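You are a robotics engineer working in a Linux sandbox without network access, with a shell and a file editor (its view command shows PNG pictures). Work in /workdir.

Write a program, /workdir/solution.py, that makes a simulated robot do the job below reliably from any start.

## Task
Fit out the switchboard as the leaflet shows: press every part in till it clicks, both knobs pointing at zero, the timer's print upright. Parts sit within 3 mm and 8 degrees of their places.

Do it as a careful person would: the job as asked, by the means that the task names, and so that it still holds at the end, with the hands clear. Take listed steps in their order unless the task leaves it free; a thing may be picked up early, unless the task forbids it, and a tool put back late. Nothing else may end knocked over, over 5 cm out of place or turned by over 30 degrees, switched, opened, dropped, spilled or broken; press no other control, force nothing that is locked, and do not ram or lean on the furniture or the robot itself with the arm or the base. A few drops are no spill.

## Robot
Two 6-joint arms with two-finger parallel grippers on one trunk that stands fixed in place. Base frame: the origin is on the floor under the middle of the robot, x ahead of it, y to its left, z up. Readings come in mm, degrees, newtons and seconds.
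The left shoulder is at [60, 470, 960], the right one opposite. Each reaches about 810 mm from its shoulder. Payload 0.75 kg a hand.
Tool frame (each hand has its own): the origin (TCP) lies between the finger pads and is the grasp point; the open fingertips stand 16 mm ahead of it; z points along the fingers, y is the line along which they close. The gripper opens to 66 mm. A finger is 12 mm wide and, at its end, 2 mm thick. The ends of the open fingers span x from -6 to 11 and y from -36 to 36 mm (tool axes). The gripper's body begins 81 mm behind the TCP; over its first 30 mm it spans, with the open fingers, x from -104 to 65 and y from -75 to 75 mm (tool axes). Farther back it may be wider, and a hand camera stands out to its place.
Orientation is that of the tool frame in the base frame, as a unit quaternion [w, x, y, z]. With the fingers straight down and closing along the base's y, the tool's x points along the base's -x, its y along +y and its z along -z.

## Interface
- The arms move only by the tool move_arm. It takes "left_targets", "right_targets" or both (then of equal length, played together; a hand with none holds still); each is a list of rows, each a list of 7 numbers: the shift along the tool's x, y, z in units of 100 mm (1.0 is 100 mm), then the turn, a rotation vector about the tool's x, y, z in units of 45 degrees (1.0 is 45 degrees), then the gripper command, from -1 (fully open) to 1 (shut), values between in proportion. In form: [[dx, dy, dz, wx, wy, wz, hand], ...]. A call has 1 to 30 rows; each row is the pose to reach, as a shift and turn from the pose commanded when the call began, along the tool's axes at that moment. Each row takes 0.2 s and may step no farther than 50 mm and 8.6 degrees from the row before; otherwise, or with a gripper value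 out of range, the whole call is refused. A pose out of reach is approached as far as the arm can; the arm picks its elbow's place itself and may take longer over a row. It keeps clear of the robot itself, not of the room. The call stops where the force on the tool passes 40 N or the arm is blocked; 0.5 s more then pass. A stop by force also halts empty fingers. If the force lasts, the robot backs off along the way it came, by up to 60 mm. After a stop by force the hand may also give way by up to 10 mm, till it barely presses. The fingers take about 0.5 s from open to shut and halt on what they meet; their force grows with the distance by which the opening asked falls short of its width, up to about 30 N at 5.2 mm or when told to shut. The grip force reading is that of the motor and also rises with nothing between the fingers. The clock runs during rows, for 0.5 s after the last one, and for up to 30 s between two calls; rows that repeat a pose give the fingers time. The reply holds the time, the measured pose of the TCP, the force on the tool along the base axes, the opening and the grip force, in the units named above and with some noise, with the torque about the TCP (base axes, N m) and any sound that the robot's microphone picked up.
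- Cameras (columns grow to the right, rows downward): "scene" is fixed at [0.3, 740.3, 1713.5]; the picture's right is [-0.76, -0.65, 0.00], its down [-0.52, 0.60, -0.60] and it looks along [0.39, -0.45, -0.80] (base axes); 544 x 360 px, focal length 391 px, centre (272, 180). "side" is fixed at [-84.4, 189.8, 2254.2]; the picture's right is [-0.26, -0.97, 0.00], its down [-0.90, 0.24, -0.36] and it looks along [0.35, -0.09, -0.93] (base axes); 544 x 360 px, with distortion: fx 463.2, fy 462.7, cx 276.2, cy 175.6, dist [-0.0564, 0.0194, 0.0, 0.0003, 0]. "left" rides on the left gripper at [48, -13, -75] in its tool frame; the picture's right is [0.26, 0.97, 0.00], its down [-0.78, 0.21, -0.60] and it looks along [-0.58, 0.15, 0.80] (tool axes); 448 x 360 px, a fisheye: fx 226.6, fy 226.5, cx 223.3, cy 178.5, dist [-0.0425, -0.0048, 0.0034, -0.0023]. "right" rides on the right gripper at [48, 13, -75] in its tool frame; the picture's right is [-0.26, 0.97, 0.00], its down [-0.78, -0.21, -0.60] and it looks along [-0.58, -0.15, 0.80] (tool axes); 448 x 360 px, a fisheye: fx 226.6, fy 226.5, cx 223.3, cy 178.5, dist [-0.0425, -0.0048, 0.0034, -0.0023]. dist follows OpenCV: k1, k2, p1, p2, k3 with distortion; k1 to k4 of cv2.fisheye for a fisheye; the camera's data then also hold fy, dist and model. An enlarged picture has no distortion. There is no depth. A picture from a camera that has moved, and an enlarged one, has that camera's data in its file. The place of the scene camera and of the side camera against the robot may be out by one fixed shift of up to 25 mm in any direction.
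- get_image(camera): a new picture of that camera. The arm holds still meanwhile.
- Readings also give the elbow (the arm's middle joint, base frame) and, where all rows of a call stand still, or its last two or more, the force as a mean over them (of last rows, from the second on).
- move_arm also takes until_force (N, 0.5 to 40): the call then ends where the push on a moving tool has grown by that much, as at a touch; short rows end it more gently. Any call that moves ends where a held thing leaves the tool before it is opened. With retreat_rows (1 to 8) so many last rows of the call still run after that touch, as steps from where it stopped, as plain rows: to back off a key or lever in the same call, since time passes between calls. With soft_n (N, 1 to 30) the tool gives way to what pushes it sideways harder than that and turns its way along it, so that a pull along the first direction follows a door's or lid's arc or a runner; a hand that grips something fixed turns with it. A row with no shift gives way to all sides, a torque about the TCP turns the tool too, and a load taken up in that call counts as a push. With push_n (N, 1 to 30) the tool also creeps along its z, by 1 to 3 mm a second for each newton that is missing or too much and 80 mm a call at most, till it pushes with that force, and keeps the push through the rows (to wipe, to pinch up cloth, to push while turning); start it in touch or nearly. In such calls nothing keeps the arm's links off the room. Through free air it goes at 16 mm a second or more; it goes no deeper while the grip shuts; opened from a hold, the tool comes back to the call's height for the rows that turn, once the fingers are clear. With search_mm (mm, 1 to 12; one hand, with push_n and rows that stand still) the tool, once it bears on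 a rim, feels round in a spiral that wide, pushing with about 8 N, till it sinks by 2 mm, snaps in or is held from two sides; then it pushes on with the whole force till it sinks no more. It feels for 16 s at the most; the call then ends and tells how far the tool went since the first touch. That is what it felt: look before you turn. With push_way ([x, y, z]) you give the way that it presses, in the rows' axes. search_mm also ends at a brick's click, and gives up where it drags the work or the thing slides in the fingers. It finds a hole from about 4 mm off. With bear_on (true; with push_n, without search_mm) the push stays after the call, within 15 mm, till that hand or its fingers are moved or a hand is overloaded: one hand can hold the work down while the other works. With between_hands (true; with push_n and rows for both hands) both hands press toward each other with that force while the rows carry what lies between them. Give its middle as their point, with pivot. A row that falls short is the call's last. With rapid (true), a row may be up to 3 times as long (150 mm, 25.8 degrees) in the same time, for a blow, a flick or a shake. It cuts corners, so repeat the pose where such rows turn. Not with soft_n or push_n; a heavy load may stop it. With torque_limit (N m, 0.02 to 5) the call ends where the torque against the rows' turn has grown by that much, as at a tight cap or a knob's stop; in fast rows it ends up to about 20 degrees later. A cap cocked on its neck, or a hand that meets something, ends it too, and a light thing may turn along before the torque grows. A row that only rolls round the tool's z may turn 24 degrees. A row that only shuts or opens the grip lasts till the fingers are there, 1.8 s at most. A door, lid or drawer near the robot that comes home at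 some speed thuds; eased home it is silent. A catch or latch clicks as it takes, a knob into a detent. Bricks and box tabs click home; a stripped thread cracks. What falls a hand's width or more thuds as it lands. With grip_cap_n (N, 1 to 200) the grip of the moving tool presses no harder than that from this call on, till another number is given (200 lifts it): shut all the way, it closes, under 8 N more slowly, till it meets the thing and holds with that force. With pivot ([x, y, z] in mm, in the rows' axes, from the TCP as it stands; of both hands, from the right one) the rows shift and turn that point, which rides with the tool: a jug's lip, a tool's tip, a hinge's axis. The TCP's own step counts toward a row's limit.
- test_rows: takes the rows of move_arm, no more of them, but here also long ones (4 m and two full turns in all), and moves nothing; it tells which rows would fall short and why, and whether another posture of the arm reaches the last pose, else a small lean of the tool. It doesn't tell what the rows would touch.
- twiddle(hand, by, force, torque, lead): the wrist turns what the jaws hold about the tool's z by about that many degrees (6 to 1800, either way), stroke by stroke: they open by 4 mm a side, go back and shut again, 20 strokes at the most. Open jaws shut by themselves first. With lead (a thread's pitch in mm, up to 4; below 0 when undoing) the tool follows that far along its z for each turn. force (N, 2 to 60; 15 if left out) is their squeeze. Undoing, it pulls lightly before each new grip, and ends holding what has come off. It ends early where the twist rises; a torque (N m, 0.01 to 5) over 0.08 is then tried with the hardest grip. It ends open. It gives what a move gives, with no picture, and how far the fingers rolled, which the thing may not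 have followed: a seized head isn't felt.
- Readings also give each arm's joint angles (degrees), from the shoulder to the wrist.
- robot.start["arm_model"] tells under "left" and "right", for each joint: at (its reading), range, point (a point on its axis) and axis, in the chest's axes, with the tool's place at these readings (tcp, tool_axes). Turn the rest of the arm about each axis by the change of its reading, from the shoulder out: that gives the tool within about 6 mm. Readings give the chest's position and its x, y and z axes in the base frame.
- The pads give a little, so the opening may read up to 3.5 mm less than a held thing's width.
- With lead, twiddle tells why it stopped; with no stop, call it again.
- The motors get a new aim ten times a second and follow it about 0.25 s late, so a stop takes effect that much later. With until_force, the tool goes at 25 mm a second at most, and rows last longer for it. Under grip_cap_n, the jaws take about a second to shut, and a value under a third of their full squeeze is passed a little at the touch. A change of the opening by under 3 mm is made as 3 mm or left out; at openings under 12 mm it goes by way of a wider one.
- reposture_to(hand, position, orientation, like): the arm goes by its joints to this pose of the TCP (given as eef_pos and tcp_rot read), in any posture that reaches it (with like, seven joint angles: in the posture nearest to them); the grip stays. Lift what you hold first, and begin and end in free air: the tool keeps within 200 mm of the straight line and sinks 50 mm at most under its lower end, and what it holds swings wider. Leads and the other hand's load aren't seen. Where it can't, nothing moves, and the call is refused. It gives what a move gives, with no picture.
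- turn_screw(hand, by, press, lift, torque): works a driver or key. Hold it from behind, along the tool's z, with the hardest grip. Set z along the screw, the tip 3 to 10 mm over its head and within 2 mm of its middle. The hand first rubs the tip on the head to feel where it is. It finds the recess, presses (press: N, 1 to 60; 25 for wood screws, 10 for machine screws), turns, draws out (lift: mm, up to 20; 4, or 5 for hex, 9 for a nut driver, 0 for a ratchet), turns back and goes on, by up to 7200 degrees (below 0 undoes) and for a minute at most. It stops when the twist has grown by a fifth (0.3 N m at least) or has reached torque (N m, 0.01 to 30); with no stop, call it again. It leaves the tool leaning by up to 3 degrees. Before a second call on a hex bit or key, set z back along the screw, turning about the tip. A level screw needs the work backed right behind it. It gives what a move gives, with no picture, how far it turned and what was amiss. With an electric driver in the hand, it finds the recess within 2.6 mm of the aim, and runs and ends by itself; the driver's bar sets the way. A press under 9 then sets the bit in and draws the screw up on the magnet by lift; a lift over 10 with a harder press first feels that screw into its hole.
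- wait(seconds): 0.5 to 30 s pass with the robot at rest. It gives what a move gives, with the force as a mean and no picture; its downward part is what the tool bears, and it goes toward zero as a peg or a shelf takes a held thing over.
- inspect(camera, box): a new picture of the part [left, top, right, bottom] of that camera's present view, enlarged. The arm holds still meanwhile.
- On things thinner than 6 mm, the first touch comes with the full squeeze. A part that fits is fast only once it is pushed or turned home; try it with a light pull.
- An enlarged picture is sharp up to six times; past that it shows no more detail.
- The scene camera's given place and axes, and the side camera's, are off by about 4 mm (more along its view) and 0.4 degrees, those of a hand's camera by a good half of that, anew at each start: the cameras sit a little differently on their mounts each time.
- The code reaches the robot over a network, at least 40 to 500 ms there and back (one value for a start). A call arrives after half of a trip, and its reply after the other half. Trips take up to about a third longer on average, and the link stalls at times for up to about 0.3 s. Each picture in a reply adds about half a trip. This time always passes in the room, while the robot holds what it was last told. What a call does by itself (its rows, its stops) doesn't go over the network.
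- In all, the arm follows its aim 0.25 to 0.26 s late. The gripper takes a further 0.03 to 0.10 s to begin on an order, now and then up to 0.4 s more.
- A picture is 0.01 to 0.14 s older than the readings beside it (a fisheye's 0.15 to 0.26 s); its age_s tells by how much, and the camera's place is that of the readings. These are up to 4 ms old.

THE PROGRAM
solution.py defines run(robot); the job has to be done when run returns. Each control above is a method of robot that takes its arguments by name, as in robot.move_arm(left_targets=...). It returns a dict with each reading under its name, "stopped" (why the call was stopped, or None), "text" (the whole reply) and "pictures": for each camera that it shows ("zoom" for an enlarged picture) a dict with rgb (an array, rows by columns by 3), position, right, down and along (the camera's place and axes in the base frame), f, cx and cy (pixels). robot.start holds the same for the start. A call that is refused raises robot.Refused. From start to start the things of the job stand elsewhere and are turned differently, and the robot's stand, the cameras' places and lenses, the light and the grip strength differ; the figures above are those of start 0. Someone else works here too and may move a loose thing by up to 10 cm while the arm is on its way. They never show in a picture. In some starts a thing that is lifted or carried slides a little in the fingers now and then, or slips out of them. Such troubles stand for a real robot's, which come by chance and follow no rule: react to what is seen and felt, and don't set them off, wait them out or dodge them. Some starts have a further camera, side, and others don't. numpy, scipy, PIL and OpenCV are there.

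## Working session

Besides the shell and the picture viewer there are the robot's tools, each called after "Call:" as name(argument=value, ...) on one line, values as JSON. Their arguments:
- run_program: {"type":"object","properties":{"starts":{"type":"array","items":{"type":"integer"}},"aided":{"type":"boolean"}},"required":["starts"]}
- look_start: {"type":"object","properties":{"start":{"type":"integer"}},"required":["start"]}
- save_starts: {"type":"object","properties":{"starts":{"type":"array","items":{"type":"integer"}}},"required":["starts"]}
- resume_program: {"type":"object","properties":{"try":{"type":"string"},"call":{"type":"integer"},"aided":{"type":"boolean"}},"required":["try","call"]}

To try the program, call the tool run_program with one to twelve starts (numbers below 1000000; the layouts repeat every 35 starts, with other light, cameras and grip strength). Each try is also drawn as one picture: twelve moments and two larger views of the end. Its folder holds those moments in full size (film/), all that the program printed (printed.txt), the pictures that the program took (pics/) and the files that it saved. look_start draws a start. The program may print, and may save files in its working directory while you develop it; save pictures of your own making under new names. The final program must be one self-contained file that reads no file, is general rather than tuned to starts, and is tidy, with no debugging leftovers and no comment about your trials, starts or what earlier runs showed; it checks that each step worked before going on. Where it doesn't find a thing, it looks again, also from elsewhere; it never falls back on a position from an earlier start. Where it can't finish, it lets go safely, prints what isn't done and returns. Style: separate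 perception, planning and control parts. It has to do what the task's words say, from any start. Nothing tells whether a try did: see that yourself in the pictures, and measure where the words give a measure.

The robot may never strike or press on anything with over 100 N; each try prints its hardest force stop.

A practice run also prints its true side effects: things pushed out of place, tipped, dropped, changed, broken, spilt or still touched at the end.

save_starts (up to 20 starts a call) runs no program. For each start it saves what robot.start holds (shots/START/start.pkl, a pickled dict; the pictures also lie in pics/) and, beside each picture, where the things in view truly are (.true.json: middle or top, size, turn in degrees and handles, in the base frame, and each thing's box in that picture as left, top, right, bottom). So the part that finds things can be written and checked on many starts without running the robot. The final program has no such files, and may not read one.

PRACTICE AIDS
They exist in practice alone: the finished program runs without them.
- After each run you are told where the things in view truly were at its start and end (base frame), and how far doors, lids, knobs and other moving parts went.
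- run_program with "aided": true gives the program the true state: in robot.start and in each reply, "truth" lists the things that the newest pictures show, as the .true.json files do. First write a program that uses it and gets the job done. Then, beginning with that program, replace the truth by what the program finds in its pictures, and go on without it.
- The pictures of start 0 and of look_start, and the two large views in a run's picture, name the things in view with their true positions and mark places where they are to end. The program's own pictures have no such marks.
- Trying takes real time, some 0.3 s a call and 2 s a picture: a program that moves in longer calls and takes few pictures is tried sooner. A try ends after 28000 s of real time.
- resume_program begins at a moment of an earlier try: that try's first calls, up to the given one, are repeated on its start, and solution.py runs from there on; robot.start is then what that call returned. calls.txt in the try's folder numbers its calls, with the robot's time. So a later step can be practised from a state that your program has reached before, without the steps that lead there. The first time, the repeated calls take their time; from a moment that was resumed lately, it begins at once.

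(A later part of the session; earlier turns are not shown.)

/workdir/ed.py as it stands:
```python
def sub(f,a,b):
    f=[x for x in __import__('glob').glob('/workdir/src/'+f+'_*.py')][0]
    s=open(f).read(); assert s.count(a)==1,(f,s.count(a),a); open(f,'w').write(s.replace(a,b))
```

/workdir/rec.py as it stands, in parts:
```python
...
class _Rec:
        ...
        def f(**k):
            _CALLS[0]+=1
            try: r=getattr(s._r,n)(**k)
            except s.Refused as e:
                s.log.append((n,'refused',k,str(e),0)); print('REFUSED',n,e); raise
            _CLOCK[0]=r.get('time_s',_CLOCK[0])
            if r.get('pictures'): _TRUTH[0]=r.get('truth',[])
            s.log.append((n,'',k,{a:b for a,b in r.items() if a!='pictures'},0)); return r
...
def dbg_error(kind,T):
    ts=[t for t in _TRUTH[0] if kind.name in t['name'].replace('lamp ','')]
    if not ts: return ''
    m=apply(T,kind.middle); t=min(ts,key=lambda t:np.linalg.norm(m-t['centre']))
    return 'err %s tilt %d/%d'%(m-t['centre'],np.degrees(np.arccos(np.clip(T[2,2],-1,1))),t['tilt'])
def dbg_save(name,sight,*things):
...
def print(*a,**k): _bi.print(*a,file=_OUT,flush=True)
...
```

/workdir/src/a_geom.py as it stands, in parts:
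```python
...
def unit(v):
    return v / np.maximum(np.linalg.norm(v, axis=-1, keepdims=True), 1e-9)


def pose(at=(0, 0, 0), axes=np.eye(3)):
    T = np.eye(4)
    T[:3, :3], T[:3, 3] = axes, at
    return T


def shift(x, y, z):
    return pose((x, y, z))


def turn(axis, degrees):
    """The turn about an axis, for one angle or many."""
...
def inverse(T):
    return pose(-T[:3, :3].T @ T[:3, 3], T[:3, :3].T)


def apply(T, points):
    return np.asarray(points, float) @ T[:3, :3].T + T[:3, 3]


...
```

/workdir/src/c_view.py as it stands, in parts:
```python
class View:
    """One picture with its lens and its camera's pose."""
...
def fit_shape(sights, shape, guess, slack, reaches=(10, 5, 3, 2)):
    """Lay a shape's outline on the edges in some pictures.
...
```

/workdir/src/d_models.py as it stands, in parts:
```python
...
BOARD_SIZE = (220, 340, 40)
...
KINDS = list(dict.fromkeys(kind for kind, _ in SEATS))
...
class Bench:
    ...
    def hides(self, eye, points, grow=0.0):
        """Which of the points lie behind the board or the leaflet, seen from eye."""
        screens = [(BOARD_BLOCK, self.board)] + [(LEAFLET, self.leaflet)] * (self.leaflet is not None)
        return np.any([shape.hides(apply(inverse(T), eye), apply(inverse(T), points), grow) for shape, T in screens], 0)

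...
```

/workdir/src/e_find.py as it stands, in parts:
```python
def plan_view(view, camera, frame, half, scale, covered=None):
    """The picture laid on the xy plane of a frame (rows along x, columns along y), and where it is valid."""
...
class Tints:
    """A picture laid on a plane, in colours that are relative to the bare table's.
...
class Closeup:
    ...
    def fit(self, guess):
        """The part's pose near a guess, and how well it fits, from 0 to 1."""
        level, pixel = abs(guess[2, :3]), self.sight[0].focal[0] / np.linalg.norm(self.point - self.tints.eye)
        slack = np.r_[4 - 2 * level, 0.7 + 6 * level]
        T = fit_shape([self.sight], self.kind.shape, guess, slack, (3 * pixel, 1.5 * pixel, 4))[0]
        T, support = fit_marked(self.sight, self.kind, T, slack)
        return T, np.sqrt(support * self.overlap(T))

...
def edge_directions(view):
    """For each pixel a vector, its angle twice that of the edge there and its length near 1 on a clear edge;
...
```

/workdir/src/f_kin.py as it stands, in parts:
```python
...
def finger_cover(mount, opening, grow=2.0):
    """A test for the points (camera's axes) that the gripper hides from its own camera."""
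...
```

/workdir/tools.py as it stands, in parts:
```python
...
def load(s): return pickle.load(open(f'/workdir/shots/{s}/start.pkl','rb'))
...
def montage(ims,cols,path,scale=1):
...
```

Call:
run_program(starts=[107,109,114,116,117,121], aided=true)

```text
start 107: the program ran to its end; ended at 681 s after 364 calls; force stops 0; side effects: board lens red on the floor; picture: runs/031_start107/film.png
truly, at the start (base frame, mm): porcelain fuse middle [305.0, 49.0, 752.0], turned -54.0 degrees; porcelain fuse middle [522.0, 408.0, 752.0], turned -51.0 degrees; small fuse middle [627.0, 224.0, 750.0], turned -170.0 degrees; relay middle [578.0, -331.0, 751.0], turned -21.0 degrees; relay middle [286.0, -85.0, 751.0], turned -9.0 degrees; timer middle [407.0, -251.0, 762.0], turned -55.0 degrees; red lamp lens middle [416.0, 399.0, 750.0], turned 66.0 degrees; yellow lamp lens middle [290.0, 173.0, 750.0], turned -109.0 degrees; green lamp lens middle [409.0, 309.0, 750.0], turned -47.0 degrees; heat knob middle [549.0, -186.0, 750.0], turned 0.0 degrees; heat knob middle [540.0, -244.0, 750.0], turned -146.0 degrees; switchboard leaflet middle [747.0, -36.0, 873.0], turned -94.0 degrees
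truly, at the end (base frame, mm): porcelain fuse middle [372.0, 65.0, 793.0], turned 2.0 degrees; porcelain fuse middle [427.0, 149.0, 795.0], turned 62.0 degrees; small fuse middle [510.0, 129.0, 804.0], turned 135.0 degrees; relay middle [578.0, -331.0, 751.0], turned -21.0 degrees; relay middle [451.0, -173.0, 751.0], turned 2.0 degrees; timer middle [407.0, -251.0, 762.0], turned -55.0 degrees; red lamp lens middle [-603.0, -394.0, 12.0], turned -2.0 degrees; yellow lamp lens middle [434.0, 12.0, 792.0], turned 56.0 degrees; green lamp lens middle [409.0, 309.0, 750.0], turned -47.0 degrees; heat knob middle [549.0, -186.0, 750.0], turned 0.0 degrees; heat knob middle [540.0, -244.0, 750.0], turned -146.0 degrees

start 109: the program ran to its end; ended at 812 s after 368 calls; force stops 0; side effects: none; picture: runs/031_start109/film.png
truly, at the start (base frame, mm): porcelain fuse middle [342.0, 362.0, 752.0], turned -71.0 degrees; porcelain fuse middle [295.0, 202.0, 752.0], turned 133.0 degrees; small fuse middle [577.0, 261.0, 750.0], turned 160.0 degrees; relay middle [352.0, -176.0, 751.0], turned -146.0 degrees; relay middle [416.0, -195.0, 751.0], turned 104.0 degrees; timer middle [352.0, -303.0, 762.0], turned 87.0 degrees; red lamp lens middle [334.0, 290.0, 750.0], turned 92.0 degrees; yellow lamp lens middle [631.0, 343.0, 750.0], turned 18.0 degrees; green lamp lens middle [498.0, 431.0, 750.0], turned 147.0 degrees; heat knob middle [577.0, -176.0, 750.0], turned -22.0 degrees; heat knob middle [493.0, -192.0, 750.0], turned -32.0 degrees; switchboard leaflet middle [760.0, 31.0, 873.0], turned -94.0 degrees
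truly, at the end (base frame, mm): porcelain fuse middle [167.0, 73.0, 58.0], turned -131.0 degrees; porcelain fuse middle [359.0, 157.0, 793.0], turned 176.0 degrees; small fuse middle [421.0, 8.0, 790.0], turned -57.0 degrees; relay middle [349.0, -176.0, 751.0], turned -150.0 degrees; relay middle [442.0, -335.0, 751.0], turned -53.0 degrees; timer middle [442.0, 124.0, 807.0], turned 57.0 degrees; red lamp lens middle [334.0, 290.0, 750.0], turned 92.0 degrees; yellow lamp lens middle [631.0, 343.0, 750.0], turned 18.0 degrees; green lamp lens middle [498.0, 431.0, 750.0], turned 147.0 degrees; heat knob middle [577.0, -176.0, 750.0], turned -22.0 degrees; heat knob middle [269.0, -82.0, 754.0], turned -158.0 degrees

start 114: the program ran to its end; ended at 616 s after 324 calls; force stops 0; side effects: none; picture: runs/031_start114/film.png
truly, at the start (base frame, mm): porcelain fuse middle [485.0, 220.0, 752.0], turned -60.0 degrees; porcelain fuse middle [455.0, 324.0, 752.0], turned -164.0 degrees; small fuse middle [641.0, 325.0, 750.0], turned -139.0 degrees; relay middle [527.0, -260.0, 751.0], turned -8.0 degrees; relay middle [426.0, -230.0, 751.0], turned 5.0 degrees; timer middle [508.0, -350.0, 762.0], turned 18.0 degrees; red lamp lens middle [628.0, 191.0, 750.0], turned -140.0 degrees; yellow lamp lens middle [351.0, 216.0, 750.0], turned 123.0 degrees; green lamp lens middle [351.0, 117.0, 750.0], turned -152.0 degrees; heat knob middle [552.0, -207.0, 750.0], turned 146.0 degrees; heat knob middle [618.0, -280.0, 750.0], turned -176.0 degrees
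truly, at the end (base frame, mm): porcelain fuse middle [422.0, 19.0, 792.0], turned -160.0 degrees; porcelain fuse middle [500.0, 110.0, 793.0], turned -145.0 degrees; small fuse middle [695.0, 241.0, 750.0], turned -134.0 degrees; relay middle [527.0, -260.0, 751.0], turned -8.0 degrees; relay middle [403.0, -109.0, 791.0], turned 58.0 degrees; timer middle [508.0, -350.0, 762.0], turned 18.0 degrees; red lamp lens middle [628.0, 191.0, 750.0], turned -140.0 degrees; yellow lamp lens middle [409.0, 265.0, 750.0], turned -29.0 degrees; green lamp lens middle [668.0, 20.0, 750.0], turned -77.0 degrees; heat knob middle [552.0, -207.0, 750.0], turned 146.0 degrees; heat knob middle [618.0, -280.0, 750.0], turned -176.0 degrees

start 116: the program ran to its end; ended at 708 s after 371 calls; force stops 0; side effects: none; picture: runs/031_start116/film.png
truly, at the start (base frame, mm): porcelain fuse middle [356.0, 340.0, 752.0], turned 110.0 degrees; porcelain fuse middle [541.0, 300.0, 752.0], turned -164.0 degrees; small fuse middle [464.0, 286.0, 750.0], turned -150.0 degrees; relay middle [328.0, -324.0, 751.0], turned 15.0 degrees; relay middle [446.0, -290.0, 751.0], turned -154.0 degrees; timer middle [328.0, -436.0, 762.0], turned 43.0 degrees; red lamp lens middle [540.0, 157.0, 750.0], turned -91.0 degrees; yellow lamp lens middle [301.0, 187.0, 750.0], turned 13.0 degrees; green lamp lens middle [680.0, 290.0, 750.0], turned 175.0 degrees; heat knob middle [535.0, -275.0, 750.0], turned 72.0 degrees; heat knob middle [595.0, -361.0, 750.0], turned -127.0 degrees; switchboard leaflet middle [702.0, -93.0, 873.0], turned -91.0 degrees
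truly, at the end (base frame, mm): porcelain fuse middle [419.0, -148.0, 800.0], turned 82.0 degrees; porcelain fuse middle [413.0, 193.0, 753.0], turned 104.0 degrees; small fuse middle [448.0, 13.0, 790.0], turned -151.0 degrees; relay middle [328.0, -324.0, 751.0], turned 15.0 degrees; relay middle [446.0, -290.0, 751.0], turned -154.0 degrees; timer middle [489.0, -201.0, 802.0], turned 129.0 degrees; red lamp lens middle [540.0, 157.0, 750.0], turned -91.0 degrees; yellow lamp lens middle [590.0, 74.0, 752.0], turned 156.0 degrees; green lamp lens middle [680.0, 290.0, 750.0], turned 175.0 degrees; heat knob middle [432.0, -75.0, 794.0], turned -109.0 degrees; heat knob middle [595.0, -361.0, 750.0], turned -127.0 degrees
truly, parts that move: light switch rocker turns from -7 (shut) to 7 (open) degrees: 7 at the start, 7 to 7 on the way, 7 at the end

start 117: the program ran to its end; ended at 704 s after 374 calls; force stops 0; side effects: none; picture: runs/031_start117/film.png
truly, at the start (base frame, mm): porcelain fuse middle [438.0, 255.0, 752.0], turned -134.0 degrees; porcelain fuse middle [368.0, 385.0, 752.0], turned 180.0 degrees; small fuse middle [557.0, 134.0, 750.0], turned -3.0 degrees; relay middle [552.0, -244.0, 751.0], turned 110.0 degrees; relay middle [522.0, -379.0, 751.0], turned 89.0 degrees; timer middle [344.0, -368.0, 762.0], turned 59.0 degrees; red lamp lens middle [553.0, 402.0, 750.0], turned 93.0 degrees; yellow lamp lens middle [669.0, 321.0, 750.0], turned 5.0 degrees; green lamp lens middle [258.0, 156.0, 750.0], turned 79.0 degrees; heat knob middle [543.0, -169.0, 750.0], turned 138.0 degrees; heat knob middle [418.0, -342.0, 750.0], turned -94.0 degrees; switchboard leaflet middle [708.0, -9.0, 873.0], turned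 -94.0 degrees
truly, at the end (base frame, mm): porcelain fuse middle [350.0, 51.0, 795.0], turned -68.0 degrees; porcelain fuse middle [333.0, -57.0, 793.0], turned 162.0 degrees; small fuse middle [409.0, 54.0, 790.0], turned 15.0 degrees; relay middle [387.0, -98.0, 791.0], turned -43.0 degrees; relay middle [373.0, -207.0, 751.0], turned -10.0 degrees; timer middle [344.0, -368.0, 762.0], turned 59.0 degrees; red lamp lens middle [474.0, 262.0, 752.0], turned 143.0 degrees; yellow lamp lens middle [669.0, 321.0, 750.0], turned 5.0 degrees; green lamp lens middle [258.0, 156.0, 750.0], turned 79.0 degrees; heat knob middle [543.0, -169.0, 750.0], turned 138.0 degrees; heat knob middle [418.0, -342.0, 750.0], turned -94.0 degrees

start 121: the program ran to its end; ended at 774 s after 376 calls; force stops 0; side effects: none; picture: runs/031_start121/film.png
truly, at the start (base frame, mm): porcelain fuse middle [446.0, 284.0, 752.0], turned 35.0 degrees; porcelain fuse middle [302.0, 246.0, 752.0], turned 57.0 degrees; small fuse middle [553.0, 387.0, 750.0], turned 16.0 degrees; relay middle [487.0, -262.0, 751.0], turned 5.0 degrees; relay middle [484.0, -362.0, 751.0], turned -84.0 degrees; timer middle [543.0, -375.0, 762.0], turned 91.0 degrees; red lamp lens middle [464.0, 400.0, 750.0], turned -126.0 degrees; yellow lamp lens middle [334.0, 338.0, 750.0], turned 31.0 degrees; green lamp lens middle [548.0, 84.0, 750.0], turned -81.0 degrees; heat knob middle [619.0, -208.0, 750.0], turned 153.0 degrees; heat knob middle [598.0, -278.0, 750.0], turned 67.0 degrees; switchboard leaflet middle [708.0, 42.0, 873.0], turned -90.0 degrees
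truly, at the end (base frame, mm): porcelain fuse middle [589.0, 61.0, 753.0], turned -17.0 degrees; porcelain fuse middle [363.0, -89.0, 801.0], turned -76.0 degrees; small fuse middle [422.0, -68.0, 794.0], turned 62.0 degrees; relay middle [417.0, 21.0, 803.0], turned 110.0 degrees; relay middle [484.0, -362.0, 751.0], turned -84.0 degrees; timer middle [543.0, -375.0, 762.0], turned 91.0 degrees; red lamp lens middle [579.0, 183.0, 750.0], turned 149.0 degrees; yellow lamp lens middle [317.0, 62.0, 790.0], turned -141.0 degrees; green lamp lens middle [594.0, 160.0, 750.0], turned -5.0 degrees; heat knob middle [619.0, -208.0, 750.0], turned 153.0 degrees; heat knob middle [598.0, -278.0, 750.0], turned 67.0 degrees
truly, parts that move: light switch rocker turns from -7 (shut) to 7 (open) degrees: 7 at the start, 7 to 7 on the way, 7 at the end
```

```bash
cd /workdir && grep -h "DROP\|TROUBLE" runs/031_*/out.txt | cut -c1-110; cat > dropdata.py <<'E'
import pickle,glob,numpy as np,cv2
from tools import montage
exec(''.join(open(f).read()+'\n' for f in sorted(glob.glob('/workdir/src/[a-z]_*.py'))))
np.set_printoptions(precision=1,suppress=True,linewidth=200)
def sight(v): return View(v['pic']),v['cam'],finger_cover(v['mount'],66)
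def cases():
    for d in sorted(glob.glob('/workdir/runs/*/drops.pkl')):
        D=pickle.load(open(d,'rb'))
        for i in range(1,len(D)):
            c=apply(inverse(D[i]['board']),D[i]['truth']['centre'])
            yield dict(name=d.split('/')[-2][-3:]+'.%d'%i,kind=next(k for k in KINDS if k.name==D[i]['kind']),centre=c,tilt=D[i]['truth']['tilt'],before=D[i-1]['views'],after=D[i]['views'],on=c[2]>0,board=D[i]['board'])
E
cat > t82.py <<'E'
from dropdata import *
ims=[]
for c in cases():
    if not c['on'] or 'porc' not in c['kind'].name: continue
    rows=[]
    for b,a in zip(c['before'],c['after']):
        fr=shift(*c['centre'][:2],0)
        A,va=plan_view(*sight(a)[:2],fr,(55,55),0.75,sight(a)[2]); B,vb=plan_view(*sight(b)[:2],fr,(55,55),0.75,sight(b)[2])
        ray=a['cam'][:3,3]-c['centre']
        rows.append(((va&vb).mean()*unit(ray)[2]/np.linalg.norm(ray),A,B,va&vb,np.linalg.norm(a['cam'][:3,3]-b['cam'][:3,3])))
    rows.sort(key=lambda r:-r[0])
    print(c['name'],c['centre'],np.array([r[4] for r in rows]))
    for _,A,B,v,_ in rows[:4]:
        ims+=[(A*255).astype(np.uint8),(np.clip(0.5+2*np.log((A+.05)/(B+.05)),0,1)*255*v[...,None]).astype(np.uint8)]
montage(ims,8,'v/a.png',1)
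E
python3 t82.py
```

```text
DROP small fuse [64.4 94.4] -> [50.5 90.5 24. ] 90
DROP porcelain fuse [-30.8 107.5] -> [-32.8 109.3  15. ] 65
DROP porcelain fuse [-84.9  20.8] -> [-86.6  24.5  13. ] 101
DROP yellow lens [-89.4 -52.8] -> [-23.9 -27.6  12. ] 122
DROP relay [ -55.6 -140.1] -> [  -4.2 -212.4  -29. ] 91
DROP red lens [-82.7 -74.5] -> [-439.7 -455.7 -768. ] 90
DROP porcelain fuse [-68.4  73.9] -> [-159.1  155.3  -28. ] 90
DROP porcelain fuse [-58.  46.] -> [-95.3 110.   13. ] 101
DROP small fuse [-3.1 10.8] -> [-33.9 -39.2  10. ] 90
DROP timer [-40.5  58.3] -> [-12.5  76.7  27. ] 67
DROP knob [ -73.4 -131.2] -> [-186.3 -128.6  -26. ] 90
DROP relay [ -41.8 -151.6] -> [-106.7 -222.9  -29. ] 91
DROP porcelain fuse [-87.2  41.3] -> [-86.   29.2  12. ] 90
DROP porcelain fuse [ -7.4 115.7] -> [ -8.5 120.6  13. ] 101
TROUBLE the part isn't where it was
DROP relay [ -41.9 -119.4] -> [-104.2  -98.9   11. ] 91
DROP yellow lens [-89.9 143.2] -> [-100.4  275.1  -30. ] 180
DROP green lens [82.2 62.2] -> [160.   31.6 -30. ] 0
DROP small fuse [-13.1  63.8] -> [-0.3 65.5 10. ] 90
DROP porcelain fuse [ 24.9 144.1] -> [-34.7 249.6 -27. ] 101
DROP porcelain fuse [-28.3 -85.8] -> [-29.7 -91.4  20. ] 130
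DROP yellow lens [ 63.8 128.3] -> [141.9 130.1 -28. ] 90
DROP timer [  28.8 -143.7] -> [  40.1 -144.6   22. ] 90
DROP knob [ 29.4 -22.7] -> [-16.5 -18.4  14. ] 90
DROP porcelain fuse [-75.9 -52.8] -> [-75.7 -57.3  13. ] 101
DROP small fuse [76.9 78.1] -> [ 0.8 53.3 10. ] 90
DROP porcelain fuse [ 48.7 129.9] -> [-58.2  50.6  15. ] 67
DROP relay [  58.5 -102.1] -> [ -36.5 -207.5  -29. ] 91
DROP relay [  23.7 -107.2] -> [-22.  -98.6  11. ] 91
DROP red lens [-21.4 127.5] -> [ 66.9 261.  -28. ] 90
DROP porcelain fuse [27.9  4.7] -> [-36.8 -84.5  21. ] 170
DROP small fuse [-27.5  27.8] -> [ 22.  -62.9  14. ] 66
DROP porcelain fuse [63.9 55.2] -> [187.7  67.7 -27. ] 101
DROP yellow lens [-87.1 140.2] -> [-84.3  66.1  10. ] 180
DROP relay [ 5.2 46.9] -> [16.1 26.  23. ] 117
DROP red lens [ 75.5 134.3] -> [176.6 189.6 -30. ] 180
107.2 [-32.8 109.3  15. ] [2.1 1.8 2.6 2.1 0.4 1.2 0.7 0.9 1.8 1.5 2.7 2.5 2.5 1.6]
107.3 [-86.6  24.5  13. ] [1.1 2.1 0.5 2.3 4.1 1.2 0.7 0.8 0.7 1.8 1.7 3.3 2.1 1.2]
109.2 [-95.3 110.   13. ] [1.6 1.3 0.1 1.8 1.1 1.3 1.  0.4 1.4 0.1 1.6 1.  1.5 1.2]
114.1 [-86.   29.2  12. ] [1.8 1.1 3.2 2.9 0.8 1.2 0.7 3.1 0.9 0.8 0.4 2.7 1.8 1.5]
114.2 [ -8.5 120.6  13. ] [ 2.5  1.8  1.5  0.2  1.5  1.9  1.4  0.5  1.6  2.9  1.8  1.5  2.9 21.8]
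116.3 [-29.7 -91.4  20. ] [ 1.9  1.2  1.   1.3  1.4  1.5  0.8  1.3 20.6  1.8  2.4  1.9  2.9  3.8]
117.1 [-75.7 -57.3  13. ] [ 2.1  1.8  1.   1.5 18.3  1.3  7.3  1.3  0.8  0.8  0.5  1.8  0.9  1.6]
117.3 [-58.2  50.6  15. ] [3.4 1.8 0.5 2.3 0.9 3.5 0.5 0.7 1.4 1.5 1.4 2.2 2.3 1.8]
121.1 [-36.8 -84.5  21. ] [ 1.8  0.5  0.6  2.5  1.5 19.2  4.1  1.2  1.   1.4  1.   1.1  0.9  1.3]
```

View /workdir/v/a.png

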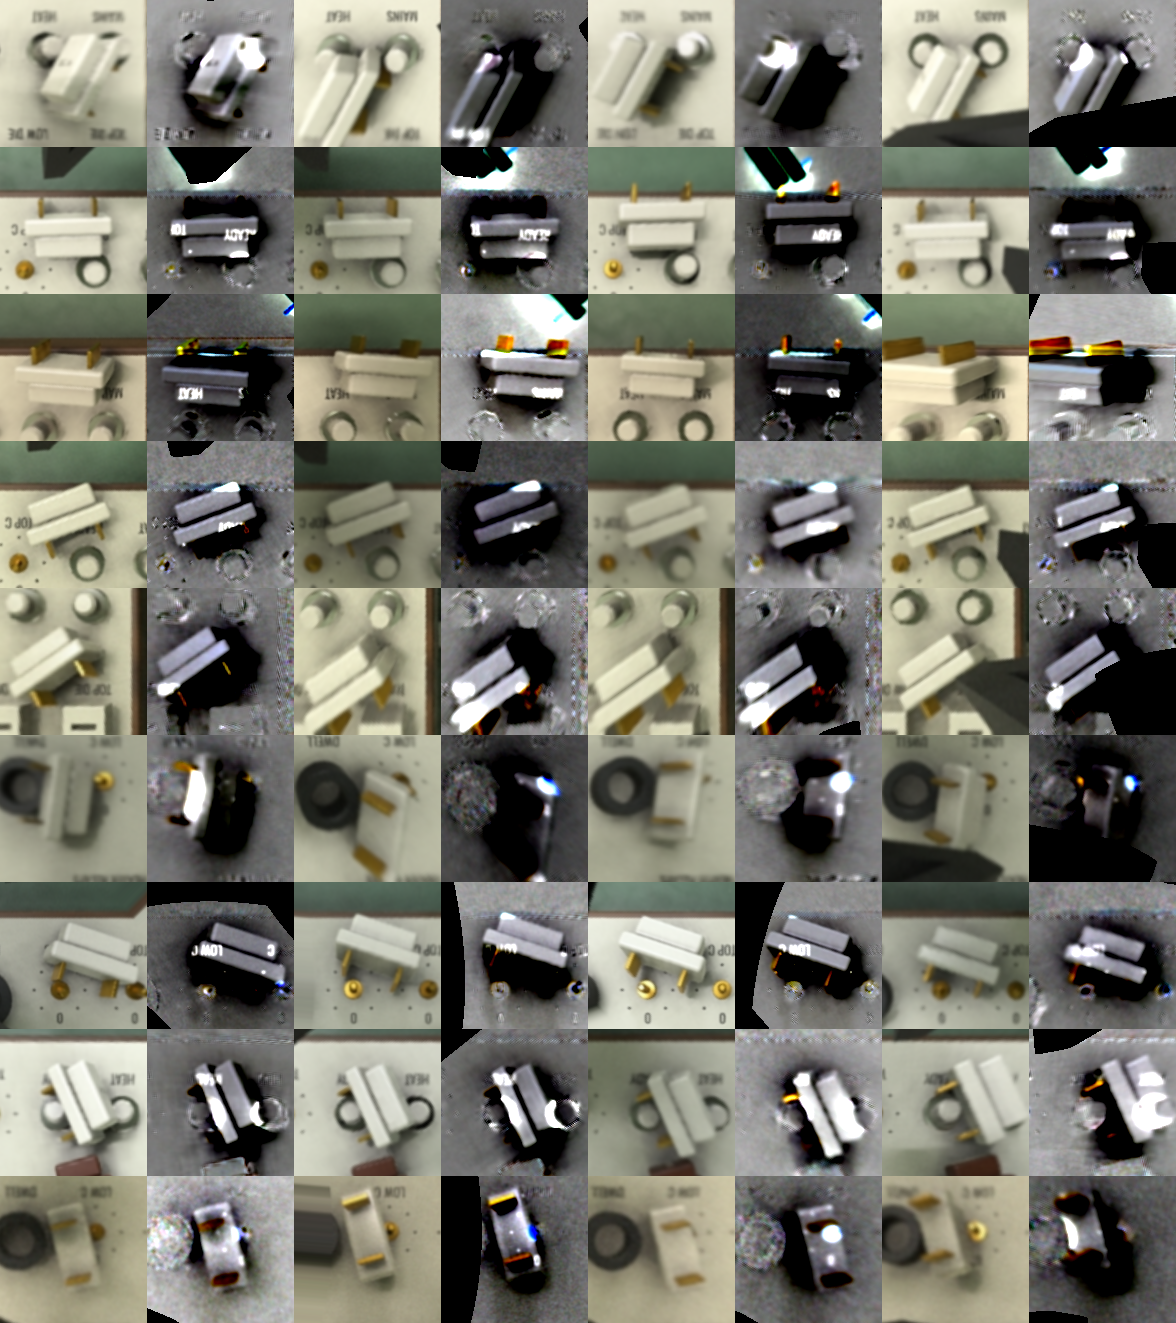

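```bash
cd /workdir && python3 - <<'E'
from ed import sub
sub('e', '''class Closeup:
    """The evidence for one kind of part in a picture, round a point."""

    def __init__(self, sight, bench, kind, point):
        self.sight, self.kind, self.point = sight, kind, point
        toward = unit(sight[1][:3, 3] - point)
        right = unit(np.cross(sight[1][:3, 1], toward))
        frame = pose(point, np.array([right, np.cross(toward, right), toward]).T)
        self.reach = int(kind.radius * 1.25) + 2
        self.tints = tints = Tints(sight, bench, frame, (self.reach + 25,) * 2, 1.0)
''', '''def facing(camera, point):
    """A frame at a point, with its z toward a camera."""
    toward = unit(camera[:3, 3] - point)
    right = unit(np.cross(camera[:3, 1], toward))
    return pose(point, np.array([right, np.cross(toward, right), toward]).T)


class Closeup:
    """The evidence for one kind of part in a picture, round a point."""

    def __init__(self, sight, bench, kind, point):
        self.sight, self.kind, self.point = sight, kind, point
        self.reach = int(kind.radius * 1.25) + 2
        self.tints = tints = Tints(sight, bench, facing(sight[1], point), (self.reach + 25,) * 2, 1.0)
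''')
sub('e', "def edge_directions(view):", "def edge_directions(colour):")
sub('e', "np.sqrt(view.tone + 0.01), (0, 0), 1.0) / 0.07", "np.sqrt(colour + 0.01), (0, 0), 1.0) / 0.07")
sub('e', "field, crests = edge_directions(view)\n", "field, crests = edge_directions(view.tone)\n")
sub('e', "field, centre = edge_directions(view)[0],", "field, centre = edge_directions(view.tone)[0],")
E
cat > src/e_stray.py <<'E'


# ---- A part that has fallen on the board is told by what has changed there.  A pair holds two sights
# from one place, of the bare board and of the board as it is now, both in the board's frame.

def changed_spots(pairs):
    """The places over the board's face where it looks most unlike before, the most marked first."""
    half, change, count = np.array(BOARD_SIZE[:2]) / 2, 0.0, 0.3
    for pair in pairs:
        (before, seen), (now, shown) = (plan_view(view, camera, shift(0, 0, 4), half, 2.0, covered)
                                        for view, camera, covered in pair)
        ratio, valid = np.log((now + 0.05) / (before + 0.05)), seen & shown
        if valid.any():
            change += np.linalg.norm(ratio - np.median(ratio[valid], axis=0), axis=2).clip(0, 0.6) * valid
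            count += valid
    change = cv2.GaussianBlur(change / count, (0, 0), 5)
    peaks = (change > 0.15) & (change == cv2.dilate(change, np.ones((15, 15))))
    print("   peaks", -np.sort(-change[peaks]) * 10)  #DBG
    return [np.r_[2 * cell - half, 18] for cell in np.argwhere(peaks)[np.argsort(-change[peaks])]]


class NewEdges:
    """The edges round a point that are new in a pair of sights, as complex numbers of twice their angle."""

    REACH = 70

    def __init__(self, pair, point):
        self.sight, self.eye = pair[1], pair[1][1][:3, 3]
        frame = facing(pair[1][1], point)
        self.into, self.distance = inverse(frame), np.linalg.norm(self.eye - point)
        (before, seen), (now, shown) = (plan_view(view, camera, frame, (self.REACH,) * 2, 1.0, covered)
                                        for view, camera, covered in pair)
        self.valid = seen & shown
        old, new = (field * (crests & self.valid)[..., None] for field, crests in map(edge_directions, (before, now)))
        self.fine, self.coarse = (cv2.GaussianBlur(new - old, (0, 0), blur) @ [1, 1j] * 2.5 * blur for blur in (1.0, 2.2))
        self.worth = self.valid[40:-40, 40:-40].mean() ** 2 * frame[2, 2] / self.distance

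    def outline(self, shape, T):
        """The cells (rows, columns) of a shape's outline in some pose, and the edges to be expected there."""
        eye = apply(inverse(T), self.eye)
        points, tangents, _, _, seen = shape.outline(eye)
        seen[seen] = ~shape.hides(eye, points[seen], grow=-0.15)
        points, way = apply(self.into @ T, points[seen]), tangents[seen] @ (self.into @ T)[:2, :3].T @ [1, -1j]
        cells = points[:, :2] / (1 - points[:, 2:] / self.distance) + self.REACH
        return np.round(cells).astype(int).clip(0, 2 * self.REACH).T, way ** 2 / (abs(way) + 1e-6)

    def scores(self, shape, T, shifts):
        """How much of a shape's outline lies on new edges, for each of some shifts from a pose."""
        cells, edges = self.outline(shape, T)
        windows = np.lib.stride_tricks.sliding_window_view(np.pad(self.coarse, 30), (61, 61))[..., ::2, ::2]
        score = np.tensordot(edges.conj(), windows[tuple(cells)], 1).real - 0.15 * abs(edges).sum()
        return score[tuple(np.round(self.into[:2, :3] @ shifts.T / 2 + 15).astype(int).clip(0, 30))]

    def agreement(self, shape, T):
        """How much of a shape's outline lies right on new edges, and how much of it is in sight."""
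        cells, edges = self.outline(shape, T)
        return np.array([(edges.conj() @ self.fine[tuple(cells)]).real, abs(edges) @ self.valid[tuple(cells)]])


def locate_stray(pairs, kind, point):
    """The pose on the board of a part that lies anyhow near a point, and how well it fits, from 0 to 1."""
    views = sorted((NewEdges(pair, point) for pair in pairs), key=lambda view: -view.worth)[:8]
    shifts = np.array(list(itertools.product(range(-18, 19, 2), range(-18, 19, 2), range(-8, 17, 3))))
    pitches = (0,) if kind.round else (0, -20, 20, -40, 40, 90)
    guesses = []
    for yaw, pitch, roll in itertools.product(range(0, 360, 12), pitches, np.linspace(0, 180, 9)):
        T = pose(point) @ turn("z", yaw) @ turn("y", pitch) @ turn("x", roll) @ pose(-kind.middle)
        scores = sum(view.scores(kind.shape, T, shifts) for view in views[:5])
        guesses.append((scores.max(), pose(shifts[np.argmax(scores)]) @ T))
    fits = []
    for _, guess in sorted(guesses, key=lambda guess: -guess[0])[:12]:
        T = fit_shape([view.sight for view in views], kind.shape, guess, (3, 3, 3, 10, 10, 10), (6, 4, 3, 2))[0]
        found, expected = sum(view.agreement(kind.shape, T) for view in views)
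        fits.append((T, found / (expected + 50)))
    print("   fits", np.array([f[1] for f in fits]) * 10)  #DBG
    return max(fits, key=lambda fit: fit[1])
E
cat > t83.py <<'E'
from dropdata import *
import time,sys
ims=[]
for n,c in enumerate(cases()):
    if n%2!=int(sys.argv[1]): continue
    pairs=[(sight(b),sight(a)) for b,a in zip(c['before'],c['after'])]
    t=time.time(); spots=changed_spots(pairs)
    print(c['name'],c['kind'].name,'on' if c['on'] else 'OFF',[ (s-c['centre'])[:2] for s in spots[:1]])
    if not c['on']: continue
    T,q=locate_stray(pairs,c['kind'],spots[0])
    print('      q %.2f'%q,apply(T,c['kind'].middle)-c['centre'],'tilt %d/%d'%(np.degrees(np.arccos(T[2,2])),c['tilt']),'%.0fs'%(time.time()-t))
    c['T']=T; pickle.dump(T,open('v/T_%s.pkl'%c['name'],'wb'))
E
export OMP_NUM_THREADS=1 OPENBLAS_NUM_THREADS=1; (python3 t83.py 0 > v/o0.txt 2>&1 &  python3 t83.py 1 > v/o1.txt 2>&1; wait); cat v/o0.txt v/o1.txt | cut -c1-130
```

```text
   peaks [5.4 2.6]
107.1 small fuse on [array([11.5,  5.5])]
   fits [3.5 2.2 2.1 3.5 2.  1.9 3.  3.5 1.7 2.  1.6 3.2]
      q 0.35 [ 4.6 -6.2 -0.3] tilt 89/90 9s
   peaks [3.5 3.4]
107.3 porcelain fuse on [array([-5.4, 13.5])]
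   fits [3.5 3.5 3.5 3.5 3.5 2.1 3.5 2.4 3.5 3.5 3.5 3.5]
      q 0.35 [ 3.8 -4.4 -1.5] tilt 100/101 9s
   peaks [1.5]
107.5 relay OFF [array([-1.8, 42.4])]
   peaks []
109.1 porcelain fuse OFF []
   peaks [5.7]
109.3 small fuse on [array([1.9, 5.2])]
   fits [4.6 4.6 4.6 4.7 4.7 4.5 4.6 4.6 4.7 4.6 4.6 4.6]
      q 0.47 [-0.3  2.5  0.1] tilt 91/90 9s
   peaks []
109.5 knob OFF []
   peaks [4.2 3.6 1.7]
114.1 porcelain fuse on [array([18. , -1.2])]
   fits [3.9 3.8 2.5 2.7 3.  2.5 3.  2.5 3.9 2.  2.6 3.5]
      q 0.39 [ 2.8 -4.5 -0. ] tilt 91/90 9s
   peaks [5.7 2.3]
114.3 relay on [array([-3.8, -7.1])]
   fits [1.7 1.7 2.1 2.1 3.2 3.2 1.9 1.9 2.2 2.2 3.8 3.2]
      q 0.38 [-1.2 -9.3 10.7] tilt 38/91 9s
   peaks []
114.5 green lens OFF []
   peaks []
116.2 porcelain fuse OFF []
   peaks []
116.4 yellow lens OFF []
   peaks [5.2 2.5 2.5]
116.6 knob on [array([-3.5, -1.6])]
   fits [4.7 4.6 4.7 4.6 4.6 4.7 4.7 4.6 4.6 4.6 4.7 4.7]
      q 0.47 [-5.  -2.9 -3.7] tilt 163/90 3s
   peaks [5.7]
117.2 small fuse on [array([3.2, 6.7])]
   fits [4.4 4.4 4.4 3.1 4.4 4.4 4.4 3.7 3.  4.4 4.4 4. ]
      q 0.44 [ 3.4  5.9 -0.4] tilt 91/90 8s
   peaks [2.1]
117.4 relay OFF [array([ 4.5, 37.5])]
   peaks []
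117.6 red lens OFF []
   peaks [5.7]
121.2 small fuse on [array([-4. ,  0.9])]
   fits [4.1 4.2 3.  4.2 4.1 4.2 2.7 2.7 2.7 2.7 2.5 3.1]
      q 0.42 [-5.   0.  -0.4] tilt 66/66 9s
   peaks [4.8]
121.4 yellow lens on [array([-1.7,  3.9])]
   fits [3.8 3.6 3.6 3.7 3.7 3.7 3.7 3.7 3.7 3.7 3.7 3.7]
      q 0.38 [-4.2  0.9  0.4] tilt 176/180 3s
   peaks []
121.6 red lens OFF []
   peaks [4.  1.6]
107.2 porcelain fuse on [array([26.8, -9.3])]
   fits [3.6 3.6 1.  0.8 1.5 1.3 1.4 1.4 1.3 1.  3.  0.7]
      q 0.36 [ 5.  -4.9  0. ] tilt 64/65 9s
   peaks [4.7]
107.4 yellow lens on [array([ 3.9, -2.4])]
   fits [3.7 3.8 4.  4.1 4.1 4.1 4.1 4.1 4.1 4.1 4.1 4. ]
      q 0.41 [ 3.9 -3.8 -5.4] tilt 166/122 3s
   peaks []
107.6 red lens OFF []
   peaks [3.9 3.8 3.4]
109.2 porcelain fuse on [array([-14.7,  26. ])]
   fits [2.3 2.  4.3 1.6 1.3 2.2 4.2 1.1 1.4 1.5 1.6 1.4]
      q 0.43 [-1.1  2.3 -1.5] tilt 99/101 9s
   peaks [5.7]
109.4 timer on [array([ 0.5, 17.3])]
   fits [5.3 5.3 5.2 5.2 5.2 5.2 4.1 5.3 3.9 4.1 3.1 5.3]
      q 0.53 [0.  2.1 0.3] tilt 67/67 8s
   peaks []
109.6 relay OFF []
   peaks [4.2 3.8]
114.2 porcelain fuse on [array([ 24.5, -18.6])]
   fits [3.6 1.9 3.6 1.4 1.4 1.5 1.6 3.6 3.6 3.6 1.1 1.1]
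      q 0.36 [ 3.7 -5.7 -0.7] tilt 101/101 9s
   peaks []
114.4 yellow lens OFF []
   peaks [5.8]
116.1 small fuse on [array([-5.7, -1.5])]
   fits [4.2 4.2 4.3 4.2 4.3 3.8 4.2 2.3 4.2 4.3 2.1 2. ]
      q 0.43 [-6.4 -1.9 -0.2] tilt 91/90 8s
   peaks [4.5]
116.3 porcelain fuse on [array([13.7,  3.4])]
   fits [2.8 2.8 2.8 2.7 1.1 1.1 1.3 1.1 1.4 1.  1.5 1.4]
      q 0.28 [-5.9 -2.  -0. ] tilt 128/130 8s
   peaks [5.6]
116.5 timer on [array([-12.1,   6.6])]
   fits [3.8 3.8 3.7 3.7 2.9 2.9 2.8 2.8 2.8 4.  4.  4. ]
      q 0.40 [-6.2 -1.9  0.4] tilt 90/90 8s
   peaks [4.4]
117.1 porcelain fuse on [array([19.7, 19.3])]
   fits [4.1 4.1 4.1 4.1 2.5 4.1 4.  4.1 4.1 2.  3.8 2.6]
      q 0.41 [ 3.6  5.6 -0.8] tilt 100/101 9s
   peaks [4.4 1.6]
117.3 porcelain fuse on [array([28.2, 11.4])]
   fits [1.2 1.2 1.1 1.1 1.  1.  0.6 1.1 1.1 0.7 0.3 0.3]
      q 0.12 [15.5  0.3 -0.6] tilt 17/67 9s
   peaks [5.7]
117.5 relay on [array([6. , 8.6])]
   fits [4.6 2.8 2.8 2.7 2.7 4.6 2.7 2.8 2.8 2.5 2.4 2.1]
      q 0.46 [3.9 5.5 0.1] tilt 91/91 9s
   peaks [4.7]
121.1 porcelain fuse on [array([10.8,  8.5])]
   fits [3.5 3.6 3.6 3.6 3.6 3.6 1.6 1.6 2.2 3.5 1.8 1.7]
      q 0.36 [-5.4  0.6  0.5] tilt 168/170 9s
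   peaks []
121.3 porcelain fuse OFF []
   peaks [5.6 2.6]
121.5 relay on [array([-2.1,  6. ])]
   fits [3.4 3.3 3.5 3.5 2.4 3.7 3.7 3.5 3.5 2.2 2.2 2.5]
      q 0.37 [-8.1  1.  -9.7] tilt 25/117 9s
```

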